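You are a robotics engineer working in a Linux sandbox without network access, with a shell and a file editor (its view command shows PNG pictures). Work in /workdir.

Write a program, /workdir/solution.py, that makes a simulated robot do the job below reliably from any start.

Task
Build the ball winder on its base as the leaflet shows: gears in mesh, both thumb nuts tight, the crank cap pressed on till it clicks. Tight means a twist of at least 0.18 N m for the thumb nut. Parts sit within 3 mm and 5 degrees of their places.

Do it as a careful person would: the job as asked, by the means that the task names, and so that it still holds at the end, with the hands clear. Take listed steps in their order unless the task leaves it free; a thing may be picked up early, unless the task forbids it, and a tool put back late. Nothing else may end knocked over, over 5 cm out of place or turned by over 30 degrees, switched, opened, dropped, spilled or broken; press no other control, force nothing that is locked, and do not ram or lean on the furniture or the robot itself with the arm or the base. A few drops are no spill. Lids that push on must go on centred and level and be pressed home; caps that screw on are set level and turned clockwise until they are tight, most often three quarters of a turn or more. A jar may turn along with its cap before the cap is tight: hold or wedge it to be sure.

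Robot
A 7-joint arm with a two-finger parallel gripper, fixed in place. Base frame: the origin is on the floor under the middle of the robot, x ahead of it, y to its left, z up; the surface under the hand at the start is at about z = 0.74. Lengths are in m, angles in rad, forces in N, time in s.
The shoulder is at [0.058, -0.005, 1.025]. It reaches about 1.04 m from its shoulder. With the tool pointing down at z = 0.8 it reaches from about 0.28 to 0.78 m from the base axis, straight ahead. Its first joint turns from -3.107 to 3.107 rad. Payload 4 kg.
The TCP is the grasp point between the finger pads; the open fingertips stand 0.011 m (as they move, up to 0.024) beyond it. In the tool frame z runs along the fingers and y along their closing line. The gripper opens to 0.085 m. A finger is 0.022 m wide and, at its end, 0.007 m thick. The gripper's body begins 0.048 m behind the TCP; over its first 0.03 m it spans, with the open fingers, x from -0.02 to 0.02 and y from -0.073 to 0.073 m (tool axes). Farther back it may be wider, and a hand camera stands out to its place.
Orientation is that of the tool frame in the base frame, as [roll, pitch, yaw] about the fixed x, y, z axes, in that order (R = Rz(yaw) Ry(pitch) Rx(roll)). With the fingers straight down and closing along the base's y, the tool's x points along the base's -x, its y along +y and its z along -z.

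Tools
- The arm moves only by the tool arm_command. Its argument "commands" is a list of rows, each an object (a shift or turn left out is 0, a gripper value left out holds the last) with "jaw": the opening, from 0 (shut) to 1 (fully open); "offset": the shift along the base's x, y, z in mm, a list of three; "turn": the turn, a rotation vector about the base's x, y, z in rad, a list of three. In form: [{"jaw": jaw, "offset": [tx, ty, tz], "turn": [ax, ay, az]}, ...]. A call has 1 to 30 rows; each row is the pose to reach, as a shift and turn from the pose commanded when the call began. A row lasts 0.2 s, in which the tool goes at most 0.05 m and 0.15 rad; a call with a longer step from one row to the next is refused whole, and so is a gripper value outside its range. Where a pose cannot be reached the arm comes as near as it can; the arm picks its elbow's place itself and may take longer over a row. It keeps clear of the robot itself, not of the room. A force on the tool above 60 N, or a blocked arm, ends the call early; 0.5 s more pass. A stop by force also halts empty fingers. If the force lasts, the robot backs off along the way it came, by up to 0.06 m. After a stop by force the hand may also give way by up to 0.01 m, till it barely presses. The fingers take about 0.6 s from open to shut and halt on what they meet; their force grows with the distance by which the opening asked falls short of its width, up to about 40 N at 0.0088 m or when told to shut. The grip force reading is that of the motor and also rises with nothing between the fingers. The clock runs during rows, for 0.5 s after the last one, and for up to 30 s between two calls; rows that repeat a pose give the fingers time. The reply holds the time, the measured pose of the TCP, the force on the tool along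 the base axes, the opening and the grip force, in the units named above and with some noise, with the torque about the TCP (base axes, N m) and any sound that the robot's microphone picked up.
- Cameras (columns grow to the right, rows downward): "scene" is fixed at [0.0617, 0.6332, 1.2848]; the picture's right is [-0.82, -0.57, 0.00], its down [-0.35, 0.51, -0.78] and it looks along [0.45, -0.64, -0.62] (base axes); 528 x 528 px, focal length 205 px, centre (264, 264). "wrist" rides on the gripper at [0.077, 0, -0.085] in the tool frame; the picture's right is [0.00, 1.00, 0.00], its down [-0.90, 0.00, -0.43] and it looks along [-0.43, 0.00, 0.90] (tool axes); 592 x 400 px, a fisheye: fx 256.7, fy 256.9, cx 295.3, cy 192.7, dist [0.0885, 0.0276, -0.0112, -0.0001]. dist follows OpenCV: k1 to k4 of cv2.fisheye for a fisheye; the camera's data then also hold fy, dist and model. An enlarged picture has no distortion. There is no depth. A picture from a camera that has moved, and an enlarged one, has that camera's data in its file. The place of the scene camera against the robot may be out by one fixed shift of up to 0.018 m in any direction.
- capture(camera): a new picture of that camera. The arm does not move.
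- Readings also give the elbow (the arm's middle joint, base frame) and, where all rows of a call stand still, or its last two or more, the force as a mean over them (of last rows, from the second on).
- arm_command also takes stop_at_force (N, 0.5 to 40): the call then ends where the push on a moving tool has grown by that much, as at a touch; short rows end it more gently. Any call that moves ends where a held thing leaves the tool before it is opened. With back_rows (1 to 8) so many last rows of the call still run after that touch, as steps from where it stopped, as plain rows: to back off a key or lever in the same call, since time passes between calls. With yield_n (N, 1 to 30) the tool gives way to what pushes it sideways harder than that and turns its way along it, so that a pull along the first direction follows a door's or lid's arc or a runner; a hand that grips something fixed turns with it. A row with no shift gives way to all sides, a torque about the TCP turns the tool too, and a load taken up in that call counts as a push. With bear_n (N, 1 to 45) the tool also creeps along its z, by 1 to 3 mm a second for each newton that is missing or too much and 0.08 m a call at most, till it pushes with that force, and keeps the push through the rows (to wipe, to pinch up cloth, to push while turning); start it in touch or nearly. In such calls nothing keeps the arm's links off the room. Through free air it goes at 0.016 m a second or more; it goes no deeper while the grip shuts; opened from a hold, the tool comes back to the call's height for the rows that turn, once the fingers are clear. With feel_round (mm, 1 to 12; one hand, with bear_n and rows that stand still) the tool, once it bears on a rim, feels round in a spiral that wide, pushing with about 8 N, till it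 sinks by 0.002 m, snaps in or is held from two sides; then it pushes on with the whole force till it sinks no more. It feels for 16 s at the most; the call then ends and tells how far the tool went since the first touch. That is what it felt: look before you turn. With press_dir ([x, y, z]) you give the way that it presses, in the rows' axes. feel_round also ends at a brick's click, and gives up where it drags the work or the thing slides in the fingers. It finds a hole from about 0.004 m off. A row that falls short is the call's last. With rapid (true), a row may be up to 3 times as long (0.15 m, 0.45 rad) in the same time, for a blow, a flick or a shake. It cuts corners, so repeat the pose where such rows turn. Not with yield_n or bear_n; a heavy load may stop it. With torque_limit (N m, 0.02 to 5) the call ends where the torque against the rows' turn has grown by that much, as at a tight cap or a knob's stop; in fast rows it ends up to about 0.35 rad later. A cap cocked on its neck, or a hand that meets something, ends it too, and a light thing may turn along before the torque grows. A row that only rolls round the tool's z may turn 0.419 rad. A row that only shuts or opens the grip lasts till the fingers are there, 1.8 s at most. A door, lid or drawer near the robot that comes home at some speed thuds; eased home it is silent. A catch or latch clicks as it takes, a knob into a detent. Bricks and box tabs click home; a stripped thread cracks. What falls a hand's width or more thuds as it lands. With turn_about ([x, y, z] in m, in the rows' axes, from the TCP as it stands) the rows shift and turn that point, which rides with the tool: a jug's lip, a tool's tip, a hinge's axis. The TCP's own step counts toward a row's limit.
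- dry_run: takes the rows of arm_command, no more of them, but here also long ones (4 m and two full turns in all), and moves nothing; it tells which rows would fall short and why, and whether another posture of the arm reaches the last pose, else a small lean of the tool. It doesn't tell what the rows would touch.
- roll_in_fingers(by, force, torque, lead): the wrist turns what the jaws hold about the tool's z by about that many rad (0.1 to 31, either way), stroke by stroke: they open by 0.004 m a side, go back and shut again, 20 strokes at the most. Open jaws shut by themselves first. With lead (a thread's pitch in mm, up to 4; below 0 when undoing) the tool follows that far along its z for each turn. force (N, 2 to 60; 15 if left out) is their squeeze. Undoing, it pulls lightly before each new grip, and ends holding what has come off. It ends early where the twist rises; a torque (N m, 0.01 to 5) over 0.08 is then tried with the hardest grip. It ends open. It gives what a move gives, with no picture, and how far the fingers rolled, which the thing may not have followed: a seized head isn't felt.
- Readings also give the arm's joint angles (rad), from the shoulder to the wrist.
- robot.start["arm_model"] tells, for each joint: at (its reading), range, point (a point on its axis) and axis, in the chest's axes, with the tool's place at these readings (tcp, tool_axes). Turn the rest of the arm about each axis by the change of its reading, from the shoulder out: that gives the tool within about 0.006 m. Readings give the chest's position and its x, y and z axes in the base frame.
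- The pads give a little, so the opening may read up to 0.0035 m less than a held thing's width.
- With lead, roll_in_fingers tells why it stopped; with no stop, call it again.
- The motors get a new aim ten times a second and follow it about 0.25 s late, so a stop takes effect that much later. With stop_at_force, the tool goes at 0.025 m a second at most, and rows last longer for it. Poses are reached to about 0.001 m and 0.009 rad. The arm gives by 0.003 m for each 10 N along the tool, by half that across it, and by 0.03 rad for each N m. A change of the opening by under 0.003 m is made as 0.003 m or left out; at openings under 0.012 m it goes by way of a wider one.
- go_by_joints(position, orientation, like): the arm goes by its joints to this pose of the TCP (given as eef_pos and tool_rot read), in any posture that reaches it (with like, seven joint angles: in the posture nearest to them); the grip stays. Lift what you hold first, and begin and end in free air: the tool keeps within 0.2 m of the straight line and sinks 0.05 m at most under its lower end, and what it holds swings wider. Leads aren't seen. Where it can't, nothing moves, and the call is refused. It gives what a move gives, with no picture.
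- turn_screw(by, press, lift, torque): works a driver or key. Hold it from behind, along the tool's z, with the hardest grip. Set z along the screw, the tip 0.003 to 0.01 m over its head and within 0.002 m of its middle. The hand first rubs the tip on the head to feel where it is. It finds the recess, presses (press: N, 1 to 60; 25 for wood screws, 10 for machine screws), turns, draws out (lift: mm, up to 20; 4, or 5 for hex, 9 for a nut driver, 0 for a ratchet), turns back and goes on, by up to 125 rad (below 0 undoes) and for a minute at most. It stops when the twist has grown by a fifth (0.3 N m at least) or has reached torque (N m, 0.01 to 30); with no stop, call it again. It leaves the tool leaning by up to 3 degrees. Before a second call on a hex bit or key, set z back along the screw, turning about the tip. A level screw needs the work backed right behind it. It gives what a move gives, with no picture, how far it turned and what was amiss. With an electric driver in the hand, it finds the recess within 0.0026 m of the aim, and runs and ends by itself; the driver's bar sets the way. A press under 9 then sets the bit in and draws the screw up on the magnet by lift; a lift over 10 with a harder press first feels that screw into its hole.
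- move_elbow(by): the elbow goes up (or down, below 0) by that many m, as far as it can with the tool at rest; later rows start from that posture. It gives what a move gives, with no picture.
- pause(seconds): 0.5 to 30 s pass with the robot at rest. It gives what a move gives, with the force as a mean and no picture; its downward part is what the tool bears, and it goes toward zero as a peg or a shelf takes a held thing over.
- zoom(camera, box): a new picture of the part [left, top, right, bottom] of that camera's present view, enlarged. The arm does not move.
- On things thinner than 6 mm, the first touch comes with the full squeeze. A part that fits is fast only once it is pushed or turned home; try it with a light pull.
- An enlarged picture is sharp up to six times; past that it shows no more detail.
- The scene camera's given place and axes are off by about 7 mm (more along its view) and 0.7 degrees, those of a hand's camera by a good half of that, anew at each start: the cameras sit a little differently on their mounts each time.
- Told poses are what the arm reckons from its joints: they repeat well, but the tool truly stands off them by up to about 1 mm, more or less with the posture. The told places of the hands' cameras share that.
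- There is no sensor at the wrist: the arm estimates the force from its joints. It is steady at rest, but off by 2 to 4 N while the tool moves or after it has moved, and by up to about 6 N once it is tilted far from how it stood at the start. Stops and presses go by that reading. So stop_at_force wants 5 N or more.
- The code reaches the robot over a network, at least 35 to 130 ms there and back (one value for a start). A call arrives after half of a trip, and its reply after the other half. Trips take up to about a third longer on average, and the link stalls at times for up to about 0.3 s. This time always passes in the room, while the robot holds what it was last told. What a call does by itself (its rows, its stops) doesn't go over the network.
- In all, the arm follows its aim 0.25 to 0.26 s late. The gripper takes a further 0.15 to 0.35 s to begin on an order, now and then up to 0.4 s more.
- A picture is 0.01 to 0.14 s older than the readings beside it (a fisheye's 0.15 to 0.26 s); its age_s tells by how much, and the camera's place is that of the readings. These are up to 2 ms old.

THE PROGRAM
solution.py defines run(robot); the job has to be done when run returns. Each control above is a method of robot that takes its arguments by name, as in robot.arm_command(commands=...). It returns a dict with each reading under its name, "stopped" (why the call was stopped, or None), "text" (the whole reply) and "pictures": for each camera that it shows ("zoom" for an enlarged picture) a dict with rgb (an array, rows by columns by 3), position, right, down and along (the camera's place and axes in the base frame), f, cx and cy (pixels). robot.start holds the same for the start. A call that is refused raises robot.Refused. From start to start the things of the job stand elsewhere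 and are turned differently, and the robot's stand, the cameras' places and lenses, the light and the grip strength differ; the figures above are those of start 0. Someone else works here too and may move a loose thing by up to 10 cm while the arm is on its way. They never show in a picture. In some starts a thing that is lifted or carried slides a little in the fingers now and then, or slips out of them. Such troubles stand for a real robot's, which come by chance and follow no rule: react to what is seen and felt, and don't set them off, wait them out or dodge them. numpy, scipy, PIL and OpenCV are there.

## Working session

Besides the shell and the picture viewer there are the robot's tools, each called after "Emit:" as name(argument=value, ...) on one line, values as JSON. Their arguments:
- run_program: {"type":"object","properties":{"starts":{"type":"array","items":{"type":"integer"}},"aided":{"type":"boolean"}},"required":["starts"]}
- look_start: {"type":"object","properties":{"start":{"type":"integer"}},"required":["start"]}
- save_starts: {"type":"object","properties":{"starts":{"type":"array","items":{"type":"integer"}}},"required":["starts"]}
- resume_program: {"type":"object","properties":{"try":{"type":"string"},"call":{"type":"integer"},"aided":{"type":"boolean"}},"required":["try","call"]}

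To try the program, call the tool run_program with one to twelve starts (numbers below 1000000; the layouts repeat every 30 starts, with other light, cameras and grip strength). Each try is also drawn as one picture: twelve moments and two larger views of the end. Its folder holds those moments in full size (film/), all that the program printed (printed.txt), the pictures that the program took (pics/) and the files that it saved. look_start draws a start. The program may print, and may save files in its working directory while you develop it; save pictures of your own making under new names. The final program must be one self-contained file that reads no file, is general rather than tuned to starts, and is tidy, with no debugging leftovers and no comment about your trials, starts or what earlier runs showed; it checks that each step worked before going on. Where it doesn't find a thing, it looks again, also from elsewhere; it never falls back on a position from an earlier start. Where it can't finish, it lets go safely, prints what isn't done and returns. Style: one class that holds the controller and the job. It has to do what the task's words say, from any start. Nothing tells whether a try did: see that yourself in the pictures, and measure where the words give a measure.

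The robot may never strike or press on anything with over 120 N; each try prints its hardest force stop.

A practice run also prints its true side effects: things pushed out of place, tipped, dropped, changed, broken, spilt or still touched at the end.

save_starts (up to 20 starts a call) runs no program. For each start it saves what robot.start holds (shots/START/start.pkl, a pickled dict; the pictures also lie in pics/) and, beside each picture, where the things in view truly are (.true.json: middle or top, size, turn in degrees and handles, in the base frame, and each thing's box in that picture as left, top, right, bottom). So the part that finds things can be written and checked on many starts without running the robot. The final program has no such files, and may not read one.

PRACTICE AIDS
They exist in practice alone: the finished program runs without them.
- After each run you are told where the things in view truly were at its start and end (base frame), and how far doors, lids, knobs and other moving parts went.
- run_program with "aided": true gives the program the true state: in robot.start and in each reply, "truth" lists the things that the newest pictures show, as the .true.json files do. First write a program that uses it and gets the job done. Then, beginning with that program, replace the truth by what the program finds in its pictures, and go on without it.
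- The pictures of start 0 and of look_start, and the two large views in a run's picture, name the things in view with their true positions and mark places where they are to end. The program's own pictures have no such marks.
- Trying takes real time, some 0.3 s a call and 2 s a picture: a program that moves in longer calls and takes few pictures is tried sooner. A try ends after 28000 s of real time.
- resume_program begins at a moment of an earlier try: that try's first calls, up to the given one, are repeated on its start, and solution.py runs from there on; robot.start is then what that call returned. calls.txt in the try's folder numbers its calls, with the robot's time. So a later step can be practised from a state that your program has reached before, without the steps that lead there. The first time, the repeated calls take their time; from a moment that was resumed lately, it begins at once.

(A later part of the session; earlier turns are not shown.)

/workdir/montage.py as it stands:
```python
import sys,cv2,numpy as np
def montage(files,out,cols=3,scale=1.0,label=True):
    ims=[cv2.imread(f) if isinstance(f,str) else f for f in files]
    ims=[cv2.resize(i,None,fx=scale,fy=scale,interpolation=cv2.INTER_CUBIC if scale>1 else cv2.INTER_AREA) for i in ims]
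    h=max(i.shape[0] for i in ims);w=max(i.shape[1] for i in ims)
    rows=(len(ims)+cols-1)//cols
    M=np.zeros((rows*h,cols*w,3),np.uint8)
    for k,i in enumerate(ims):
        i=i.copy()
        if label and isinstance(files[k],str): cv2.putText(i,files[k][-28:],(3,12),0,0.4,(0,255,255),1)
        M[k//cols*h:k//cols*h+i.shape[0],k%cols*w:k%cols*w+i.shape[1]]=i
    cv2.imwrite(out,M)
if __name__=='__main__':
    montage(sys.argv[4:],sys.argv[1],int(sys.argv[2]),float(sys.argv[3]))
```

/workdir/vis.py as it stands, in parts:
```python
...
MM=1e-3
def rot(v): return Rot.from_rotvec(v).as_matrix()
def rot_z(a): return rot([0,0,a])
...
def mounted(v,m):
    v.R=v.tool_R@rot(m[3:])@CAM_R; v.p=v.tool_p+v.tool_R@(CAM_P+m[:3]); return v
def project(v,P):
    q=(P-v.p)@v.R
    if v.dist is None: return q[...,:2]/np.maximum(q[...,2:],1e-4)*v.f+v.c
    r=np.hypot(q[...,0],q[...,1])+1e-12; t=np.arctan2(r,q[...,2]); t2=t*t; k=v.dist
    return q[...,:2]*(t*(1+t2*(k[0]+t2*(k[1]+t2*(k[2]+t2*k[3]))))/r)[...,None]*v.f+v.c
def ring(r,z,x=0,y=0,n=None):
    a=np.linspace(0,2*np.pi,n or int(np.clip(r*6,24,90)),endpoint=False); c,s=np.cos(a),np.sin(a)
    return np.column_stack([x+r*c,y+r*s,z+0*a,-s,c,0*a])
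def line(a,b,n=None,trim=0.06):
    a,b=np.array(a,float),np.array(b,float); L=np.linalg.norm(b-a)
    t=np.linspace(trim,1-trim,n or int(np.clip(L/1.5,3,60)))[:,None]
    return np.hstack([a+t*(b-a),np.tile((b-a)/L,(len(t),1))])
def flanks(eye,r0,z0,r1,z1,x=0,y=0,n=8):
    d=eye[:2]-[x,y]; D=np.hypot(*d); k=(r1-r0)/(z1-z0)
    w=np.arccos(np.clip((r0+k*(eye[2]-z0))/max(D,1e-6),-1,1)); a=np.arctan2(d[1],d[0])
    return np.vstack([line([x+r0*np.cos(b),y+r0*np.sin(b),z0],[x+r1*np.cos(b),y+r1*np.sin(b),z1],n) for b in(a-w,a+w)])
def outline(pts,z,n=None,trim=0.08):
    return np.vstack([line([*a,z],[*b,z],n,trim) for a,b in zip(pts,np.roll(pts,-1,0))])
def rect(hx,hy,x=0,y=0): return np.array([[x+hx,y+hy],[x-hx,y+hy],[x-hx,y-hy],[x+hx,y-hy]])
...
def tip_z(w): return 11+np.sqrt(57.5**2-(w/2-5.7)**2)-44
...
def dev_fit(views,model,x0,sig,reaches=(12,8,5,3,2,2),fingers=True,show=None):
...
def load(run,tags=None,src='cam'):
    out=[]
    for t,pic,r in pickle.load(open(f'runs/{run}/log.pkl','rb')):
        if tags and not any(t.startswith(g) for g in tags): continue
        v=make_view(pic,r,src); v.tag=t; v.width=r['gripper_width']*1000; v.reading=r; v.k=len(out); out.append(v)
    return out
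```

View /tmp/m.png

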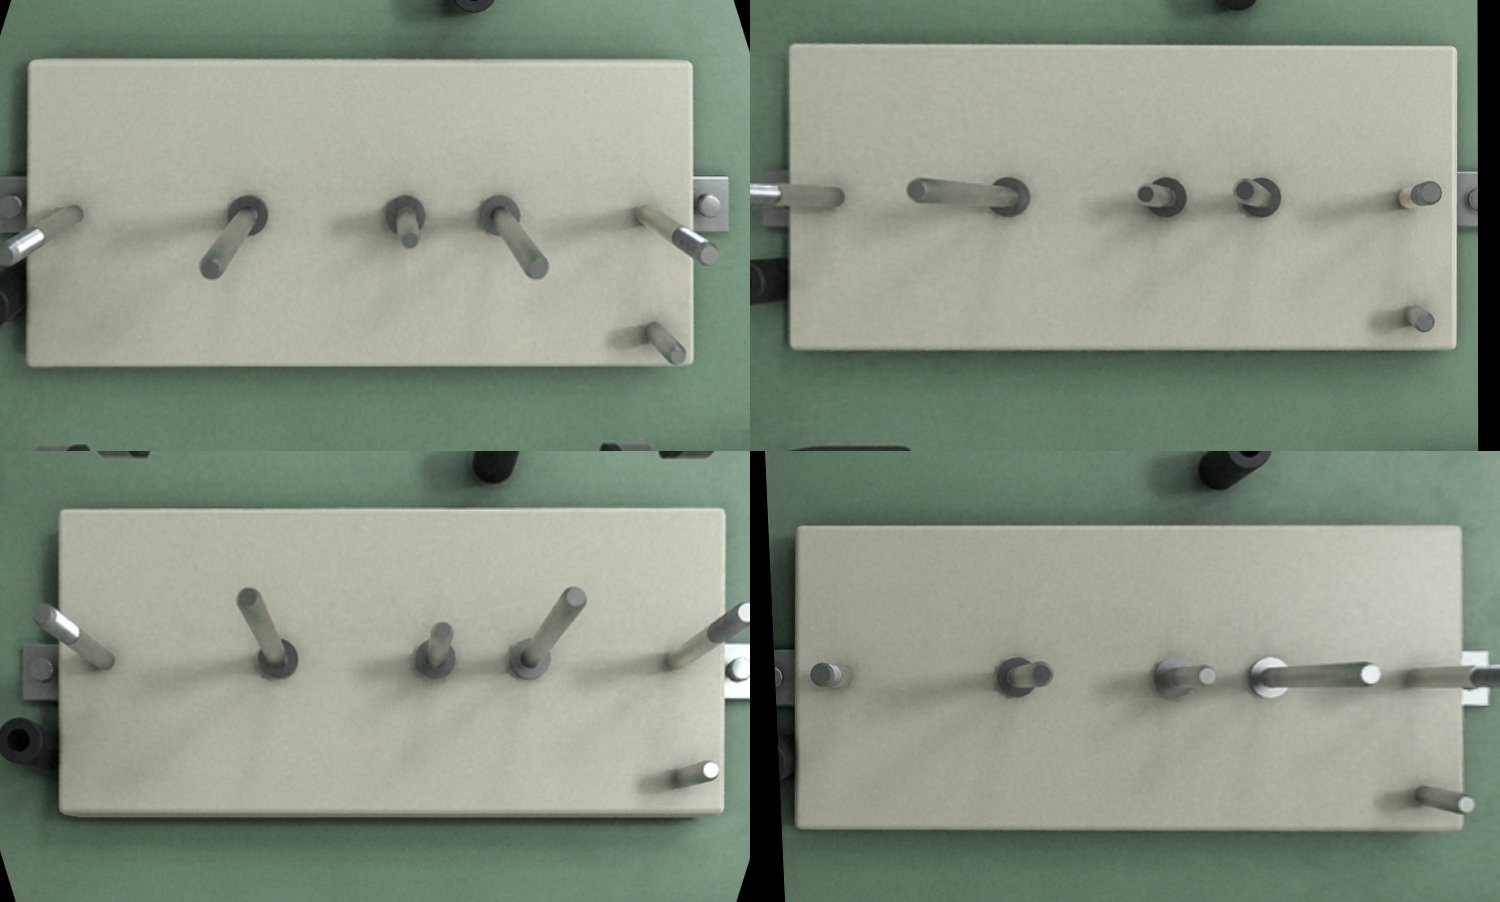

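```bash
cd /workdir; cat > m_base.py <<'E'
from vis import *
from montage import montage
import sys
np.set_printoptions(precision=3,suppress=True,linewidth=200)
names='x y z yaw mx my mz rx ry rz hx hy xL xM xS xT gx gy hL hM hS hT hG rw zw rt rp rg rgt ch xT2'.split()
def model(x,v,full=True):
    g=NS(**dict(zip(names,x)))
    mounted(v,np.array([g.mx*MM,g.my*MM,g.mz*MM,g.rx*MM,g.ry*MM,g.rz*MM]))
    if len(x)>len(names):
        e=x[len(names)+6*v.k:][:6]*MM; v.p=v.p+e[:3]; v.R=rot(e[3:])@v.R
    R=rot_z(g.yaw*MM); p=np.array([g.x,g.y,g.z])*MM; eye=(v.p-p)@R/MM
    E=[outline(rect(g.hx,g.hy),-1,40)]; S=[('box',0,0,-16,-1,g.hx-1,g.hy-1)]
    if model.level>0:
      for (px,py,h,w,r,rt) in((g.xL,0,g.hL,1,g.rp,g.rt),(g.xM,0,g.hM,1,g.rp,g.rt),(g.xS,0,g.hS,1,g.rp,g.rt),(g.xT,0,g.hT,0,g.rp,g.rt),(g.xT2,0,g.hT,0,g.rp,g.rt),(g.gx,g.gy,g.hG,0,g.rg,g.rgt)):
        S.append(('round',px,py,0,h-1,r,r))
        if w: E.append(ring(g.rw,g.zw,px,py,32))
        if model.level>1: E+=[ring(rt,h,px,py,20),flanks(eye,r,4,r,h-3,px,py)]
    return R,p,np.vstack(E),S
for run,src in (('007_start0','cam'),('007_start0','eef'),('007_start30','cam')):
    V=load(run,['base','pin','stud'],src)
    x0=dict(x=585,y=150,z=756,yaw=-1571,mx=0,my=0,mz=0,rx=0,ry=0,rz=0,hx=131,hy=60,xL=44,xM=-18.5,xS=-56,xT=112,gx=-116,gy=46,hL=52,hM=28,hS=52,hT=44,hG=24,rw=8,zw=1,rt=3,rp=4,rg=4,rgt=3,ch=1,xT2=-112)
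    def go(x,free,reach,level,V=V,pose=0):
        model.level=level
        sig=[free.get(n,0) for n in names]+[pose]*(len(x)-len(names))
        return dev_fit(V,model,x,sig,reach)
    x=np.array([x0[n] for n in names],float)
    f=dict(x=10,y=10,z=3,yaw=30,mx=5,my=5,mz=5,rx=8,ry=8,rz=8,hx=3,hy=2)
    B=[v for v in V if v.tag=='base']
    x,sd,st,ims=go(x,f,(30,20,12,8,5,3),0,B)
    f.update(xL=2,xM=2,xS=2,rw=1,zw=1)
    x,sd,st,ims=go(x,f,(8,5,3),1,B)
    f.update(xT=2,xT2=2,gx=2,gy=2,hL=5,hM=5,hS=5,hT=5,hG=5)
    x,sd,st,ims=go(x,f,(8,6,5,3),2,B)
    f.update(rt=1,rp=1,rg=1,rgt=1)
    x,sd,st,ims=go(x,f,(4,3,2,2),2,V)
    print(run,src,' '.join(f'{n}={a:.2f}' for n,a in zip(names,x))); print(st)
    if src=='cam':
        x=np.concatenate([x,np.zeros(6*len(V))])
        x,sd,st,ims=go(x,f,(3,2),2,V,0.2)
        print(run,src,' '.join(f'{n}={a:.2f}' for n,a in zip(names,x))); print(st); print(x[len(names):].reshape(-1,6)[[0,3,6,9,12,13,14]])
    if run=='007_start0' and src=='cam': montage([ims[i] for i in (0,3,4,5,10,12)],'/tmp/m.png',3,0.7)
E
time python3 m_base.py
```

```text
007_start0 cam x=584.58 y=150.10 z=753.80 yaw=-1565.87 mx=-0.20 my=4.09 mz=-0.14 rx=-5.57 ry=7.35 rz=-6.10 hx=134.85 hy=61.75 xL=45.06 xM=-17.71 xS=-55.51 xT=115.05 gx=-117.91 gy=46.97 hL=55.01 hM=29.88 hS=54.97 hT=43.69 hG=18.90 rw=7.97 zw=2.82 rt=2.77 rp=4.00 rg=3.96 rgt=2.75 ch=1.00 xT2=-111.89
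[(450, np.float64(0.79), 0.35), (81, np.float64(0.93), 0.33), (140, np.float64(0.72), 0.29), (450, np.float64(0.92), 0.28), (81, np.float64(0.86), 0.62), (182, np.float64(0.84), 0.47), (446, np.float64(0.81), 0.46), (62, np.float64(0.89), 0.58), (174, np.float64(0.72), 0.31), (450, np.float64(0.88), 0.34), (62, np.float64(0.9), 0.4), (192, np.float64(0.92), 0.32), (334, np.float64(0.96), 0.28), (414, np.float64(0.91), 0.32), (421, np.float64(0.66), 0.37)]
007_start0 cam x=584.56 y=150.10 z=753.11 yaw=-1566.07 mx=-0.24 my=4.16 mz=0.76 rx=-5.33 ry=7.28 rz=-6.05 hx=134.69 hy=61.69 xL=45.04 xM=-17.71 xS=-55.47 xT=114.84 gx=-117.87 gy=46.98 hL=54.87 hM=29.86 hS=54.83 hT=43.77 hG=18.73 rw=7.97 zw=2.75 rt=2.78 rp=3.99 rg=3.96 rgt=2.76 ch=1.00 xT2=-111.77
[(450, np.float64(0.8), 0.32), (81, np.float64(0.91), 0.27), (140, np.float64(0.73), 0.27), (450, np.float64(0.92), 0.28), (80, np.float64(0.91), 0.28), (182, np.float64(0.84), 0.3), (446, np.float64(0.82), 0.39), (62, np.float64(0.9), 0.26), (174, np.float64(0.75), 0.29), (450, np.float64(0.87), 0.3), (62, np.float64(0.94), 0.41), (192, np.float64(0.91), 0.25), (334, np.float64(0.95), 0.25), (414, np.float64(0.92), 0.3), (430, np.float64(0.68), 0.4)]
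[[ 0.121  0.054 -0.054 -0.006 -0.04   0.016]
 [-0.045 -0.027  0.029 -0.024  0.009  0.011]
 [ 0.005 -0.168  0.001 -0.055  0.001  0.   ]
 [-0.078  0.12   0.052  0.045  0.018 -0.001]
 [-0.004  0.02   0.143 -0.007 -0.018  0.008]
 [-0.009  0.1    0.053  0.003 -0.003  0.032]
 [ 0.032 -0.008 -0.171 -0.005  0.036  0.007]]
007_start0 eef x=584.95 y=150.07 z=755.32 yaw=-1572.23 mx=-0.39 my=4.58 mz=0.04 rx=-5.74 ry=6.39 rz=0.11 hx=133.92 hy=61.27 xL=44.90 xM=-17.65 xS=-55.34 xT=114.76 gx=-117.41 gy=46.84 hL=53.92 hM=29.06 hS=54.08 hT=42.87 hG=18.25 rw=7.94 zw=2.11 rt=2.79 rp=3.95 rg=3.94 rgt=2.74 ch=1.00 xT2=-114.54
[(449, np.float64(0.84), 0.32), (82, np.float64(0.82), 0.5), (139, np.float64(0.88), 0.35), (450, np.float64(0.95), 0.37), (81, np.float64(0.25), 0.64), (182, np.float64(0.75), 0.5), (447, np.float64(0.91), 0.34), (62, np.float64(0.95), 0.29), (174, np.float64(0.91), 0.34), (451, np.float64(0.83), 0.34), (62, np.float64(0.95), 0.45), (193, np.float64(0.92), 0.37), (334, np.float64(0.94), 0.28), (414, np.float64(0.87), 0.44), (424, np.float64(0.68), 0.36)]
007_start30 cam x=585.04 y=150.75 z=751.45 yaw=-1567.49 mx=-3.13 my=1.28 mz=1.51 rx=-2.50 ry=-4.01 rz=1.03 hx=134.65 hy=61.65 xL=45.43 xM=-17.58 xS=-55.53 xT=115.52 gx=-117.93 gy=46.99 hL=54.06 hM=28.82 hS=54.15 hT=39.88 hG=18.56 rw=8.07 zw=1.35 rt=2.78 rp=4.01 rg=3.98 rgt=2.77 ch=1.00 xT2=-112.89
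[(448, np.float64(0.75), 0.38), (81, np.float64(0.74), 0.42), (154, np.float64(0.73), 0.33), (452, np.float64(0.88), 0.32), (116, np.float64(0.8), 0.34), (185, np.float64(0.86), 0.46), (448, np.float64(0.75), 0.35), (80, np.float64(0.56), 0.45), (158, np.float64(0.76), 0.37), (442, np.float64(0.8), 0.34), (62, np.float64(0.79), 0.43), (172, np.float64(0.91), 0.34), (333, np.float64(0.91), 0.25), (420, np.float64(0.89), 0.3), (440, np.float64(0.55), 0.44)]
007_start30 cam x=585.03 y=150.67 z=752.63 yaw=-1567.70 mx=-3.73 my=1.41 mz=0.40 rx=-2.10 ry=-2.50 rz=1.30 hx=134.52 hy=61.63 xL=45.12 xM=-17.66 xS=-55.40 xT=115.09 gx=-117.78 gy=46.96 hL=54.71 hM=29.78 hS=54.57 hT=40.12 hG=18.61 rw=7.98 zw=2.58 rt=2.78 rp=3.99 rg=3.97 rgt=2.76 ch=1.00 xT2=-112.69
[(448, np.float64(0.78), 0.35), (81, np.float64(0.94), 0.29), (154, np.float64(0.75), 0.28), (451, np.float64(0.88), 0.27), (116, np.float64(0.93), 0.25), (184, np.float64(0.86), 0.27), (447, np.float64(0.75), 0.34), (80, np.float64(0.96), 0.29), (158, np.float64(0.82), 0.26), (439, np.float64(0.86), 0.3), (62, np.float64(0.97), 0.33), (173, np.float64(0.95), 0.23), (333, np.float64(0.91), 0.24), (420, np.float64(0.88), 0.28), (440, np.float64(0.67), 0.42)]
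[[ 0.083  0.112 -0.087  0.024 -0.031  0.009]
 [ 0.033 -0.017  0.223 -0.049 -0.014  0.01 ]
 [ 0.037 -0.083 -0.06  -0.03  -0.01  -0.008]
 [-0.035  0.211 -0.141  0.041 -0.    -0.003]
 [-0.084 -0.02   0.103 -0.024 -0.009 -0.008]
 [-0.022 -0.13   0.044 -0.07   0.001  0.027]
 [-0.039 -0.04   0.026 -0.018  0.014 -0.002]]
real	0m25.023s
user	0m27.795s
sys	0m0.419s
```

View /tmp/m.png

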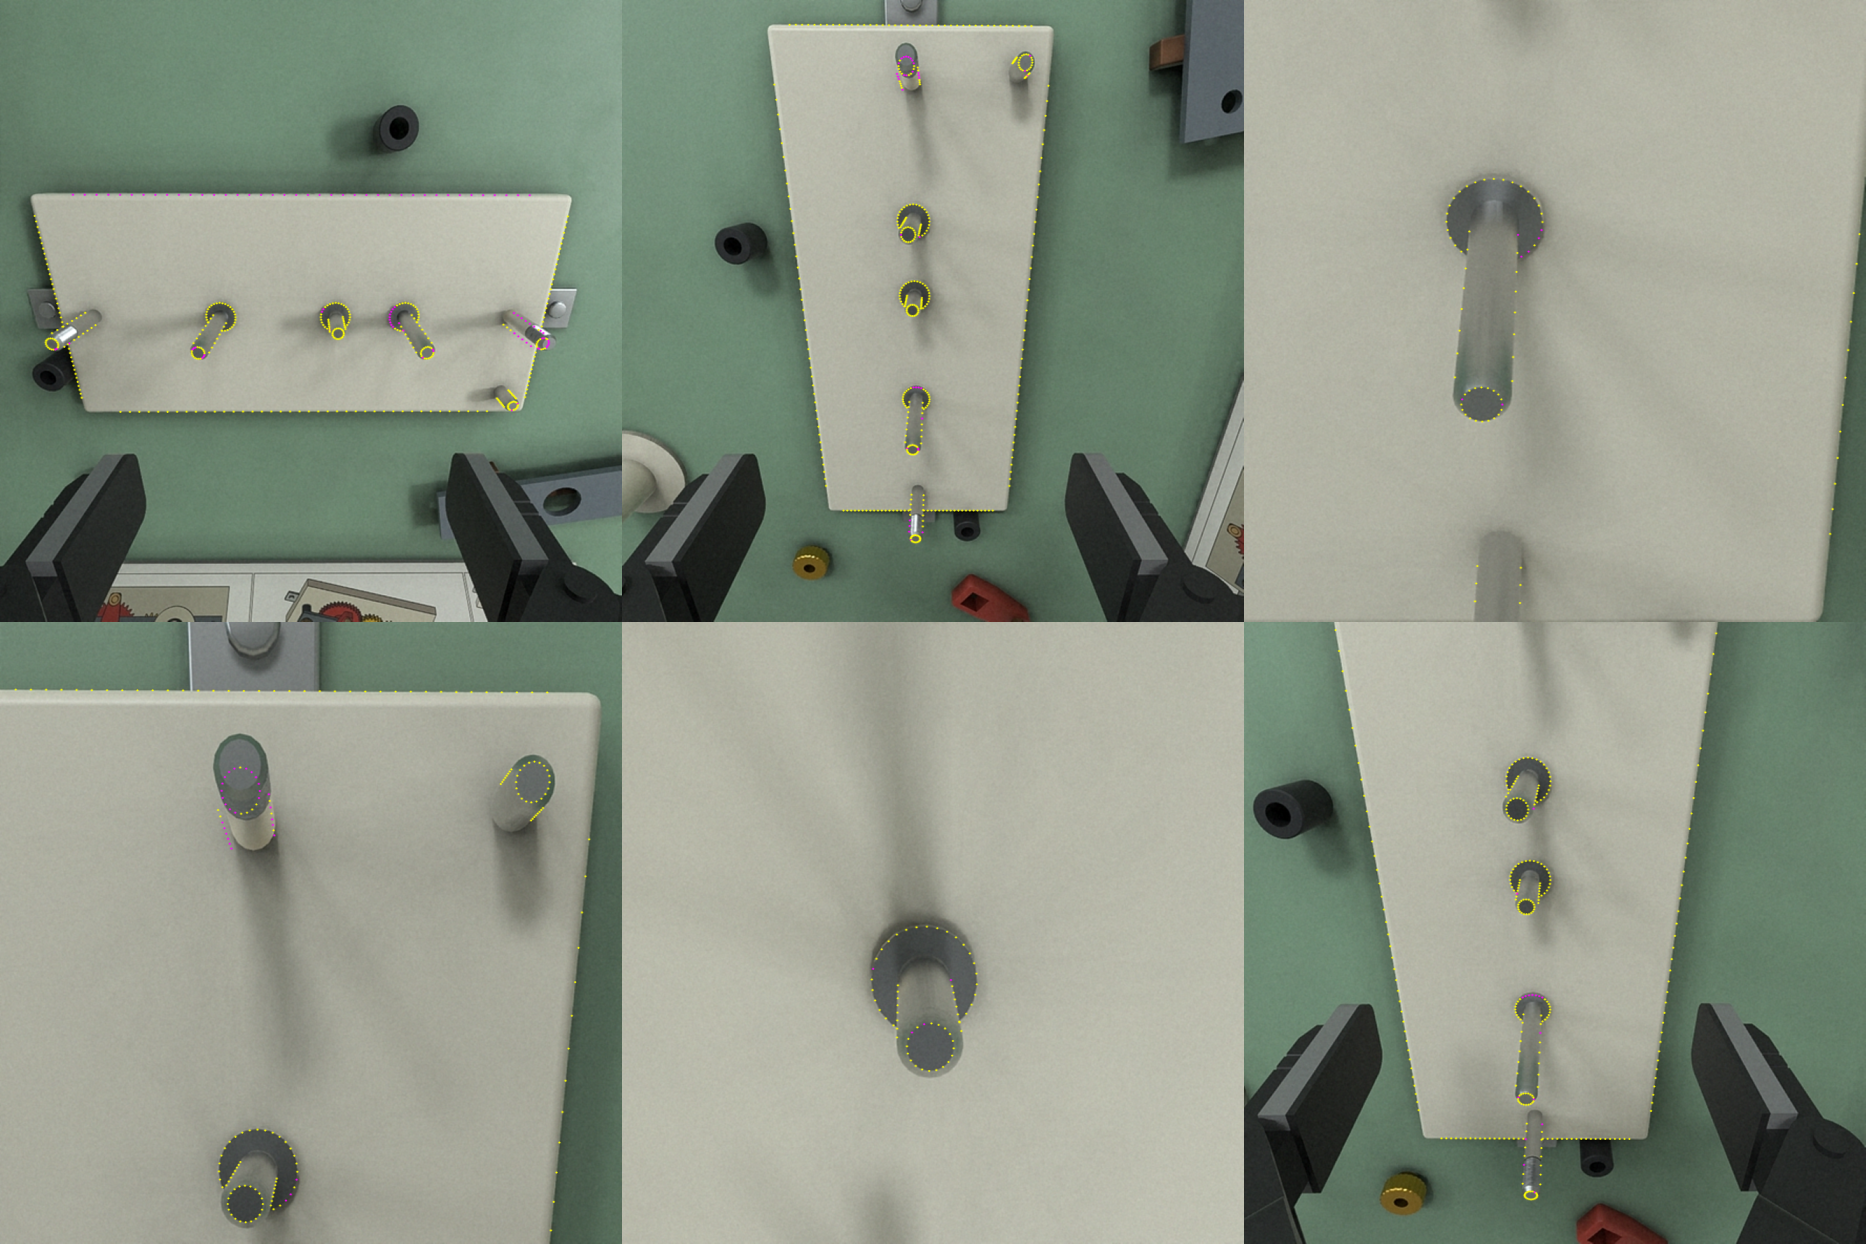

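```bash
cd /workdir; cat > m_base2.py <<'E'
from vis import *
from montage import montage
np.set_printoptions(precision=3,suppress=True,linewidth=200)
names='x y z yaw mx my mz rx ry rz hx hy xL xM xS xT gx gy hL hM hS hT hG rw zw rt rp rg rgt ch xT2 rb rtt rs'.split()
def base_edges(eye,hx,hy,rb,H=14):
    E=[]
    for n,h,o in(([1,0],hx,hy),([-1,0],hx,hy),([0,1],hy,hx),([0,-1],hy,hx)):
        n=np.array(n,float); t=np.array([-n[1],n[0]]); d=eye[:2]@n-(h-rb); e=eye[2]+rb
        if d<rb: a=np.arctan2(e,d)-np.arccos(rb/np.hypot(d,e)); q,z=h-rb+rb*np.cos(a),-rb+rb*np.sin(a)
        else:
            e=eye[2]+H-rb; a=np.arctan2(e,d)-np.arccos(rb/np.hypot(d,e)); q,z=h-rb+rb*np.cos(a),-H+rb+rb*np.sin(a)
        E.append(line([*(n*q-t*o),z],[*(n*q+t*o),z],40))
    return np.vstack(E)
def model(x,v):
    g=NS(**dict(zip(names,x)))
    mounted(v,np.array([g.mx,g.my,g.mz,g.rx,g.ry,g.rz])*MM)
    if len(x)>len(names):
        e=x[len(names)+3*v.k:][:3]*MM; v.p=v.p+e[:3]
    R=rot_z(g.yaw*MM); p=np.array([g.x,g.y,g.z])*MM; eye=(v.p-p)@R/MM
    E=[base_edges(eye,g.hx,g.hy,g.rb,g.z-740)]; S=[('box',0,0,-12,-1,g.hx-1,g.hy-1)]
    for (px,py,h,w,r,rt) in((g.xL,0,g.hL,1,g.rp,g.rt),(g.xM,0,g.hM,1,g.rp,g.rt),(g.xS,0,g.hS,1,g.rp,g.rt),(g.xT,0,g.hT,0,g.rs,g.rtt),(g.xT2,0,g.hT,0,g.rs,g.rtt),(g.gx,g.gy,g.hG,0,g.rg,g.rgt)):
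        S.append(('round',px,py,0,h-2,r,r))
        if w: E.append(ring(g.rw,g.zw,px,py,32))
        E+=[ring(rt,h,px,py,20),flanks(eye,r,4,r,h-3,px,py)]
    return R,p,np.vstack(E),S
for run,m in (('007_start0',dict(x=584.56,y=150.1,z=754,yaw=-1566,mx=-.2,my=4.1,mz=0,rx=-5.4,ry=7.3,rz=-6.1)),('007_start30',dict(x=585.03,y=150.67,z=754,yaw=-1567.7,mx=-3.7,my=1.4,mz=-0.5,rx=-2.1,ry=-2.5,rz=1.3))):
    V=load(run,['base','pin','stud'])
    x0=dict(hx=135,hy=62,xL=45,xM=-17.7,xS=-55.4,xT=115,gx=-118,gy=47,hL=54,hM=29,hS=54,hT=43,hG=18,rw=8,zw=2,rt=2.8,rp=4,rg=4,rgt=2.8,ch=1,xT2=-115,rb=2,rtt=2.8,rs=4,**m)
    x=np.array([x0[n] for n in names]+[0]*(3*len(V)),float)
    f=dict(x=10,y=10,z=3,yaw=30,mx=5,my=5,mz=5,rx=8,ry=8,rz=8,hx=3,hy=2,xL=2,xM=2,xS=2,rw=1,zw=1,xT=2,xT2=2,gx=2,gy=2,hL=5,hM=5,hS=5,hT=5,hG=5,rt=1,rp=1,rg=1,rgt=1,rb=1,rtt=1,rs=1)
    x,sd,st,ims=dev_fit(V,model,x,[f.get(n,0) for n in names]+[0.1]*(3*len(V)),(5,4,3,2,2))
    print(run,' '.join(f'{n}={a:.2f}' for n,a in zip(names,x))); print([tuple(map(float,s)) for s in st]); print(x[len(names):].reshape(-1,3)[[0,3,6,9,12,13,14]])
    M=x[4:10]*MM
    # fingers
    F=load(run,['fingers'])
    fn='dx dy dz h0 h1 hx t1 t2 L'.split()
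    def fmodel(x,v):
        g=NS(**dict(zip(fn,x))); mounted(v,M); h=v.width/2+(g.h0,g.h1)[v.k]; t=tip_z(v.width); E=[]
        for s in(-1,1):
            E+=[line([g.hx,s*(h+g.t1),t],[g.hx,s*(h+g.t1),t-g.L],16),line([g.hx,s*(h+g.t2),t],[g.hx,s*(h+g.t2),t-g.L],16),line([g.hx,s*(h+g.t1),t],[g.hx,s*(h+g.t2),t],6,0.15),line([g.hx,s*(h+g.t1),t-g.L],[g.hx,s*(h+g.t2),t-g.L],6,0.15),
                line([-g.hx,s*h,t-4],[-g.hx,s*h,t-g.L],16),line([-g.hx,s*h,t],[g.hx,s*h,t],12,0.2)]
        return v.tool_R,v.tool_p+v.tool_R@np.array([g.dx,g.dy,g.dz])*MM,np.vstack(E),[]
    y,sd,st,ims=dev_fit(F,fmodel,[0,0,0,0,0,11,1,7,37.5],[3,3,3,1,1,0.5,1,1,1],(12,8,5,3,2),fingers=False)
    print(' '.join(f'{n}={a:.2f}±{b:.2f}' for n,a,b in zip(fn,y,sd)),st)
    if run=='007_start0': I=ims
montage(I+ims,'/tmp/m.png',2,0.8)
E
time python3 m_base2.py
```

```text
007_start0 x=584.57 y=150.12 z=755.27 yaw=-1566.26 mx=-0.05 my=4.15 mz=-1.06 rx=-5.48 ry=6.62 rz=-5.83 hx=134.87 hy=61.89 xL=45.10 xM=-17.70 xS=-55.52 xT=115.13 gx=-117.89 gy=46.99 hL=54.42 hM=29.38 hS=54.36 hT=43.32 hG=18.38 rw=7.97 zw=2.27 rt=2.78 rp=4.00 rg=3.96 rgt=2.76 ch=1.00 xT2=-114.93 rb=2.30 rtt=2.97 rs=3.94
[(450.0, 0.92, 0.3), (81.0, 0.91, 0.28), (141.0, 0.94, 0.26), (450.0, 0.96, 0.29), (81.0, 0.94, 0.31), (181.0, 0.97, 0.29), (447.0, 0.91, 0.29), (62.0, 0.92, 0.28), (175.0, 0.96, 0.24), (451.0, 0.9, 0.31), (62.0, 0.95, 0.44), (194.0, 0.98, 0.23), (332.0, 0.96, 0.27), (415.0, 0.92, 0.29), (425.0, 0.76, 0.32)]
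[[ 0.088  0.037 -0.03 ]
 [-0.03  -0.019  0.028]
 [-0.017 -0.139 -0.023]
 [-0.056  0.114  0.04 ]
 [ 0.015 -0.027  0.108]
 [-0.006  0.107  0.031]
 [-0.01  -0.003 -0.064]]
dx=-0.00±0.69 dy=-0.03±0.04 dz=0.04±0.91 h0=0.13±0.39 h1=0.06±0.11 hx=11.05±0.14 t1=1.48±0.06 t2=6.55±0.09 L=37.39±0.35 [(144, np.float64(0.89), 0.24), (144, np.float64(0.85), 0.39)]
007_start30 x=585.02 y=150.73 z=754.67 yaw=-1567.03 mx=-3.39 my=1.29 mz=-1.91 rx=-2.38 ry=-3.37 rz=0.64 hx=134.72 hy=61.80 xL=45.26 xM=-17.67 xS=-55.49 xT=115.25 gx=-117.87 gy=47.01 hL=54.62 hM=29.73 hS=54.55 hT=43.66 hG=18.73 rw=7.99 zw=2.51 rt=2.78 rp=4.01 rg=3.97 rgt=2.76 ch=1.00 xT2=-114.92 rb=1.50 rtt=2.96 rs=3.94
[(447.0, 0.93, 0.31), (81.0, 0.91, 0.31), (153.0, 0.95, 0.31), (451.0, 0.94, 0.3), (113.0, 0.94, 0.24), (183.0, 0.95, 0.22), (447.0, 0.92, 0.34), (80.0, 0.96, 0.3), (158.0, 0.96, 0.25), (442.0, 0.83, 0.3), (62.0, 0.87, 0.39), (175.0, 0.99, 0.24), (331.0, 0.94, 0.22), (415.0, 0.95, 0.28), (416.0, 0.75, 0.32)]
[[ 0.096  0.122 -0.05 ]
 [ 0.023 -0.009  0.095]
 [-0.035 -0.03  -0.067]
 [-0.016  0.049  0.014]
 [-0.06  -0.038  0.057]
 [-0.035 -0.061  0.045]
 [-0.003 -0.014  0.054]]
dx=0.45±0.73 dy=-0.06±0.02 dz=0.88±0.99 h0=-0.09±0.42 h1=0.03±0.12 hx=10.99±0.14 t1=1.54±0.07 t2=6.54±0.10 L=37.56±0.38 [(144, np.float64(0.9), 0.2), (144, np.float64(0.9), 0.25)]
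real	0m20.788s
user	0m21.733s
sys	0m0.404s
```

View /tmp/m.png

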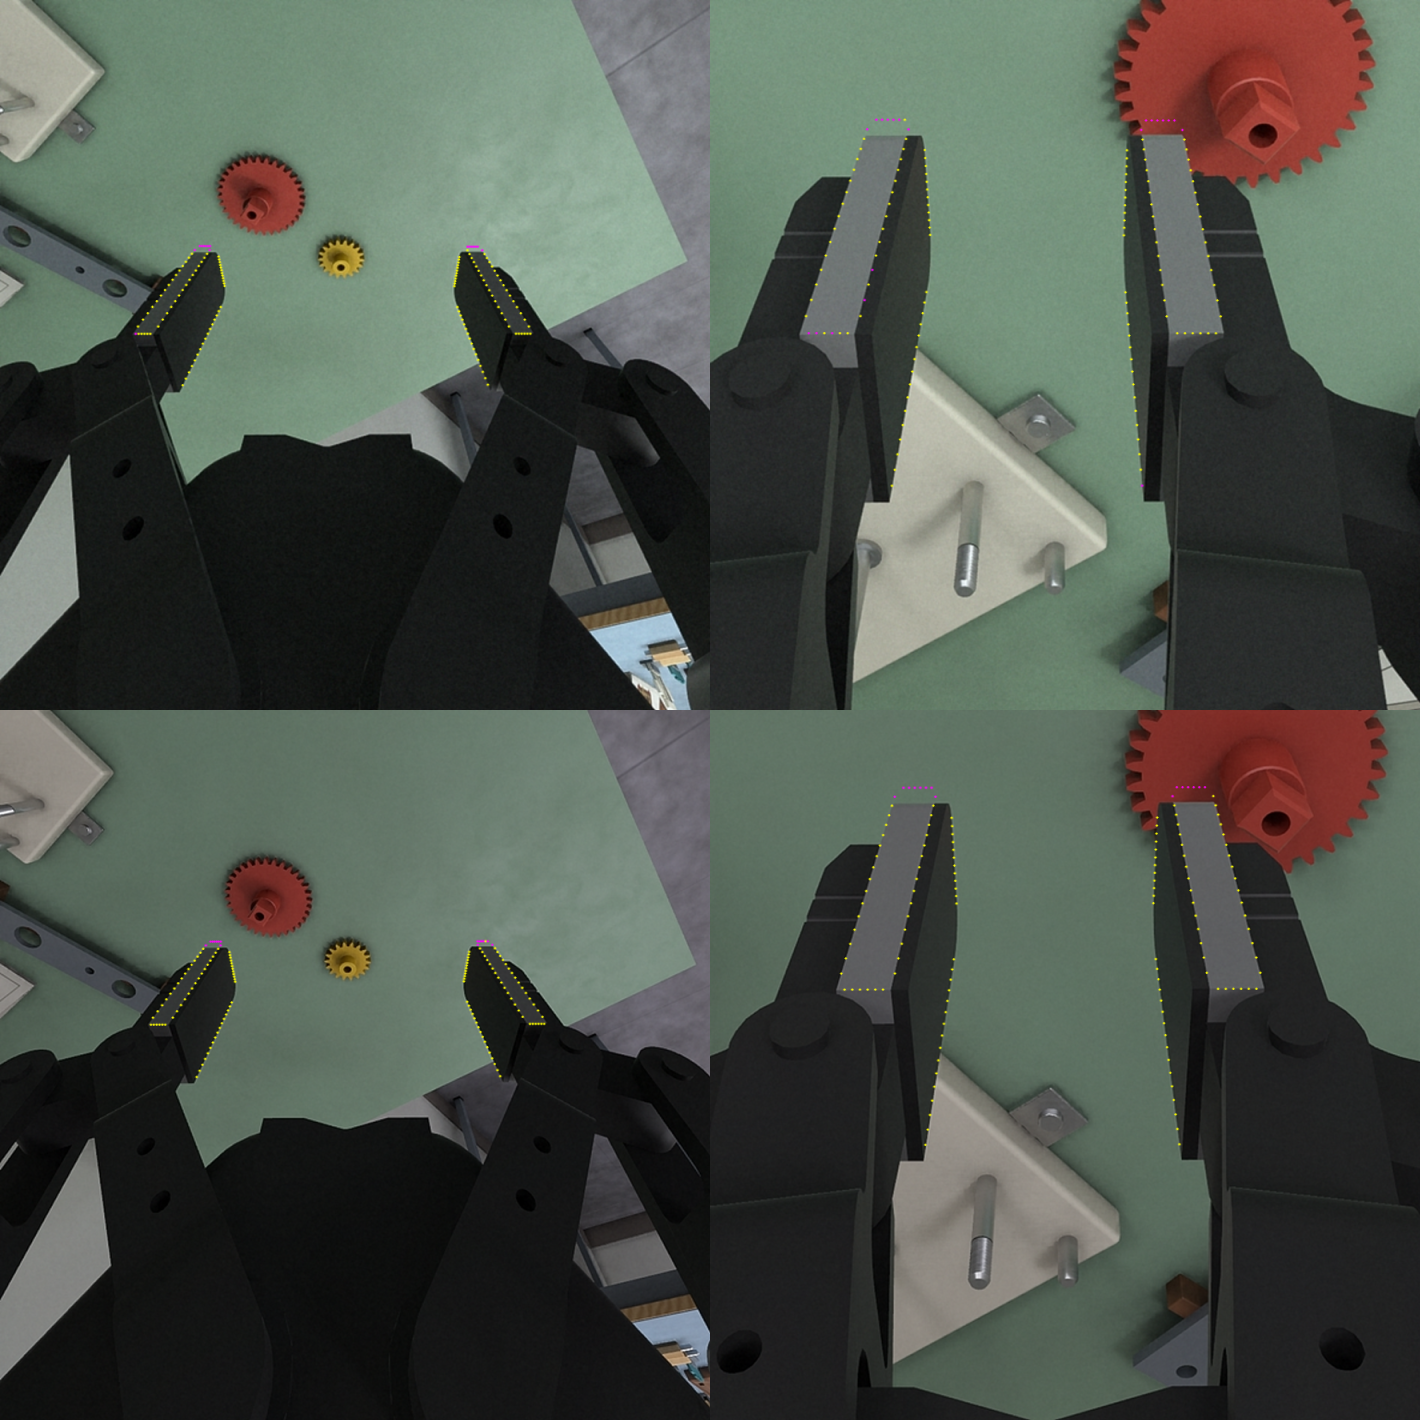

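```bash
cd /workdir; cat > m_fing.py <<'E'
from vis import *
from montage import montage
MOUNT={'007_start0':np.array([-0.05,4.15,-1.06,-5.48,6.62,-5.83])*MM,'007_start30':np.array([-3.39,1.29,-1.91,-2.38,-3.37,0.64])*MM}
I=[]
for run,M in MOUNT.items():
    F=load(run,['fingers'])
    fn='dx dy dz h0 h1 hx t1 t2 L e0'.split()
    def fmodel(x,v):
        g=NS(**dict(zip(fn,x))); mounted(v,M); h=v.width/2+(g.h0,g.h1)[v.k]; t=tip_z(v.width)+g.e0*(v.k==0); E=[]
        for s in(-1,1):
            E+=[line([g.hx,s*(h+g.t1),t],[g.hx,s*(h+g.t1),t-g.L],16),line([g.hx,s*(h+g.t2),t],[g.hx,s*(h+g.t2),t-g.L],16),line([g.hx,s*(h+g.t1),t],[g.hx,s*(h+g.t2),t],6,0.15),line([g.hx,s*(h+g.t1),t-g.L],[g.hx,s*(h+g.t2),t-g.L],6,0.15),
                line([-g.hx,s*h,t-4],[-g.hx,s*h,t-g.L],16),line([-g.hx,s*h,t],[g.hx,s*h,t],12,0.2),line([-g.hx,s*(h+0.3),t-g.L],[-g.hx,s*(h+1.3),t-g.L],3,0.15)]
        return v.tool_R,v.tool_p+v.tool_R@np.array([g.dx,g.dy,g.dz])*MM,np.vstack(E),[]
    for sig in([3,3,3,1,1,0.5,1,1,2,1],[3,3,3,0,0,0,1,1,2,1]):
      y,sd,st,ims=dev_fit(F,fmodel,[0,0,-2.5,0,0,11,1.5,6.5,35,0],sig,(8,5,3,2),fingers=False)
      print(' '.join(f'{n}={a:.2f}±{b:.2f}' for n,a,b in zip(fn,y,sd)),st)
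E
python3 m_fing.py
cat > m_parts.py <<'E'
from vis import *
from montage import montage
M=np.array([-0.05,4.15,-1.06,-5.48,6.62,-5.83])*MM
V=load('006_start0')
for v in V: mounted(v,M)
P={'large':[0.504,0.449,0.76],'middle':[0.489,0.553,0.75],'small':[0.359,0.232,0.76],'plate':[0.708,0.37,0.754],'spacer':[0.495,0.194,0.752],'cone':[0.388,0.038,0.784],'nut':[0.503,-0.04,0.747],'guide':[0.598,-0.187,0.791],'crank':[0.645,-0.093,0.764],'cap':[0.708,0.01,0.748]}
# rectify the side views on the vertical plane through the axis, with a mm grid
ims=[]
for n,H in(('large',48),('middle',28),('small',48),('cone',96),('guide',108),('nut',22),('cap',22),('spacer',30)):
    v=[v for v in V if v.tag==n+'_b'][0]; c=np.array(P[n]); d=c-v.p; d[2]=0; d/=np.linalg.norm(d); t=np.array([-d[1],d[0],0])
    s=(H+25)/460
    A,Z=np.meshgrid((np.arange(460)-230)*s,H+8-np.arange(460)*s)
    Q=c*[1,1,0]+A[...,None]*MM*t+(740+Z)[...,None]*MM*[0,0,1]
    im=cv2.remap(v.rgb[...,::-1].copy(),project(v,Q).astype(np.float32),None,cv2.INTER_CUBIC)
    im=np.clip((im/255.)**0.7*255,0,255).astype(np.uint8)
    for z in range(0,H+1,10 if H>50 else 5):
        y=int((H+8-z)/s); cv2.line(im,(0,y),(459,y),(255,255,255),1) if z%10==0 else cv2.line(im,(0,y),(40,y),(255,255,255),1); cv2.putText(im,str(z),(2,y-2),0,0.4,(0,0,0),1)
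    ims.append(im)
montage(ims,'/tmp/m.png',4)
E
python3 m_parts.py
```

```text
dx=-0.22±1.10 dy=-0.09±0.06 dz=-2.81±1.52 h0=0.14±0.61 h1=0.00±0.19 hx=10.98±0.17 t1=1.66±0.06 t2=6.72±0.11 L=34.32±0.51 e0=-0.04±0.23 [(150, np.float64(0.83), 0.36), (150, np.float64(0.77), 0.31)]
dx=0.06±0.11 dy=-0.07±0.02 dz=-3.29±0.20 h0=0.00±0.00 h1=0.00±0.00 hx=11.00±0.00 t1=1.60±0.04 t2=6.64±0.04 L=34.11±0.14 e0=0.08±0.14 [(150, np.float64(0.83), 0.38), (150, np.float64(0.8), 0.39)]
dx=0.06±1.05 dy=-0.08±0.03 dz=-2.08±1.55 h0=0.10±0.61 h1=0.02±0.19 hx=10.98±0.16 t1=1.64±0.05 t2=6.68±0.11 L=34.19±0.51 e0=0.21±0.23 [(150, np.float64(0.91), 0.29), (150, np.float64(0.84), 0.32)]
dx=0.21±0.09 dy=-0.08±0.02 dz=-2.64±0.19 h0=0.00±0.00 h1=0.00±0.00 hx=11.00±0.00 t1=1.63±0.03 t2=6.65±0.04 L=34.24±0.18 e0=0.50±0.18 [(150, np.float64(0.89), 0.27), (150, np.float64(0.71), 0.34)]
```

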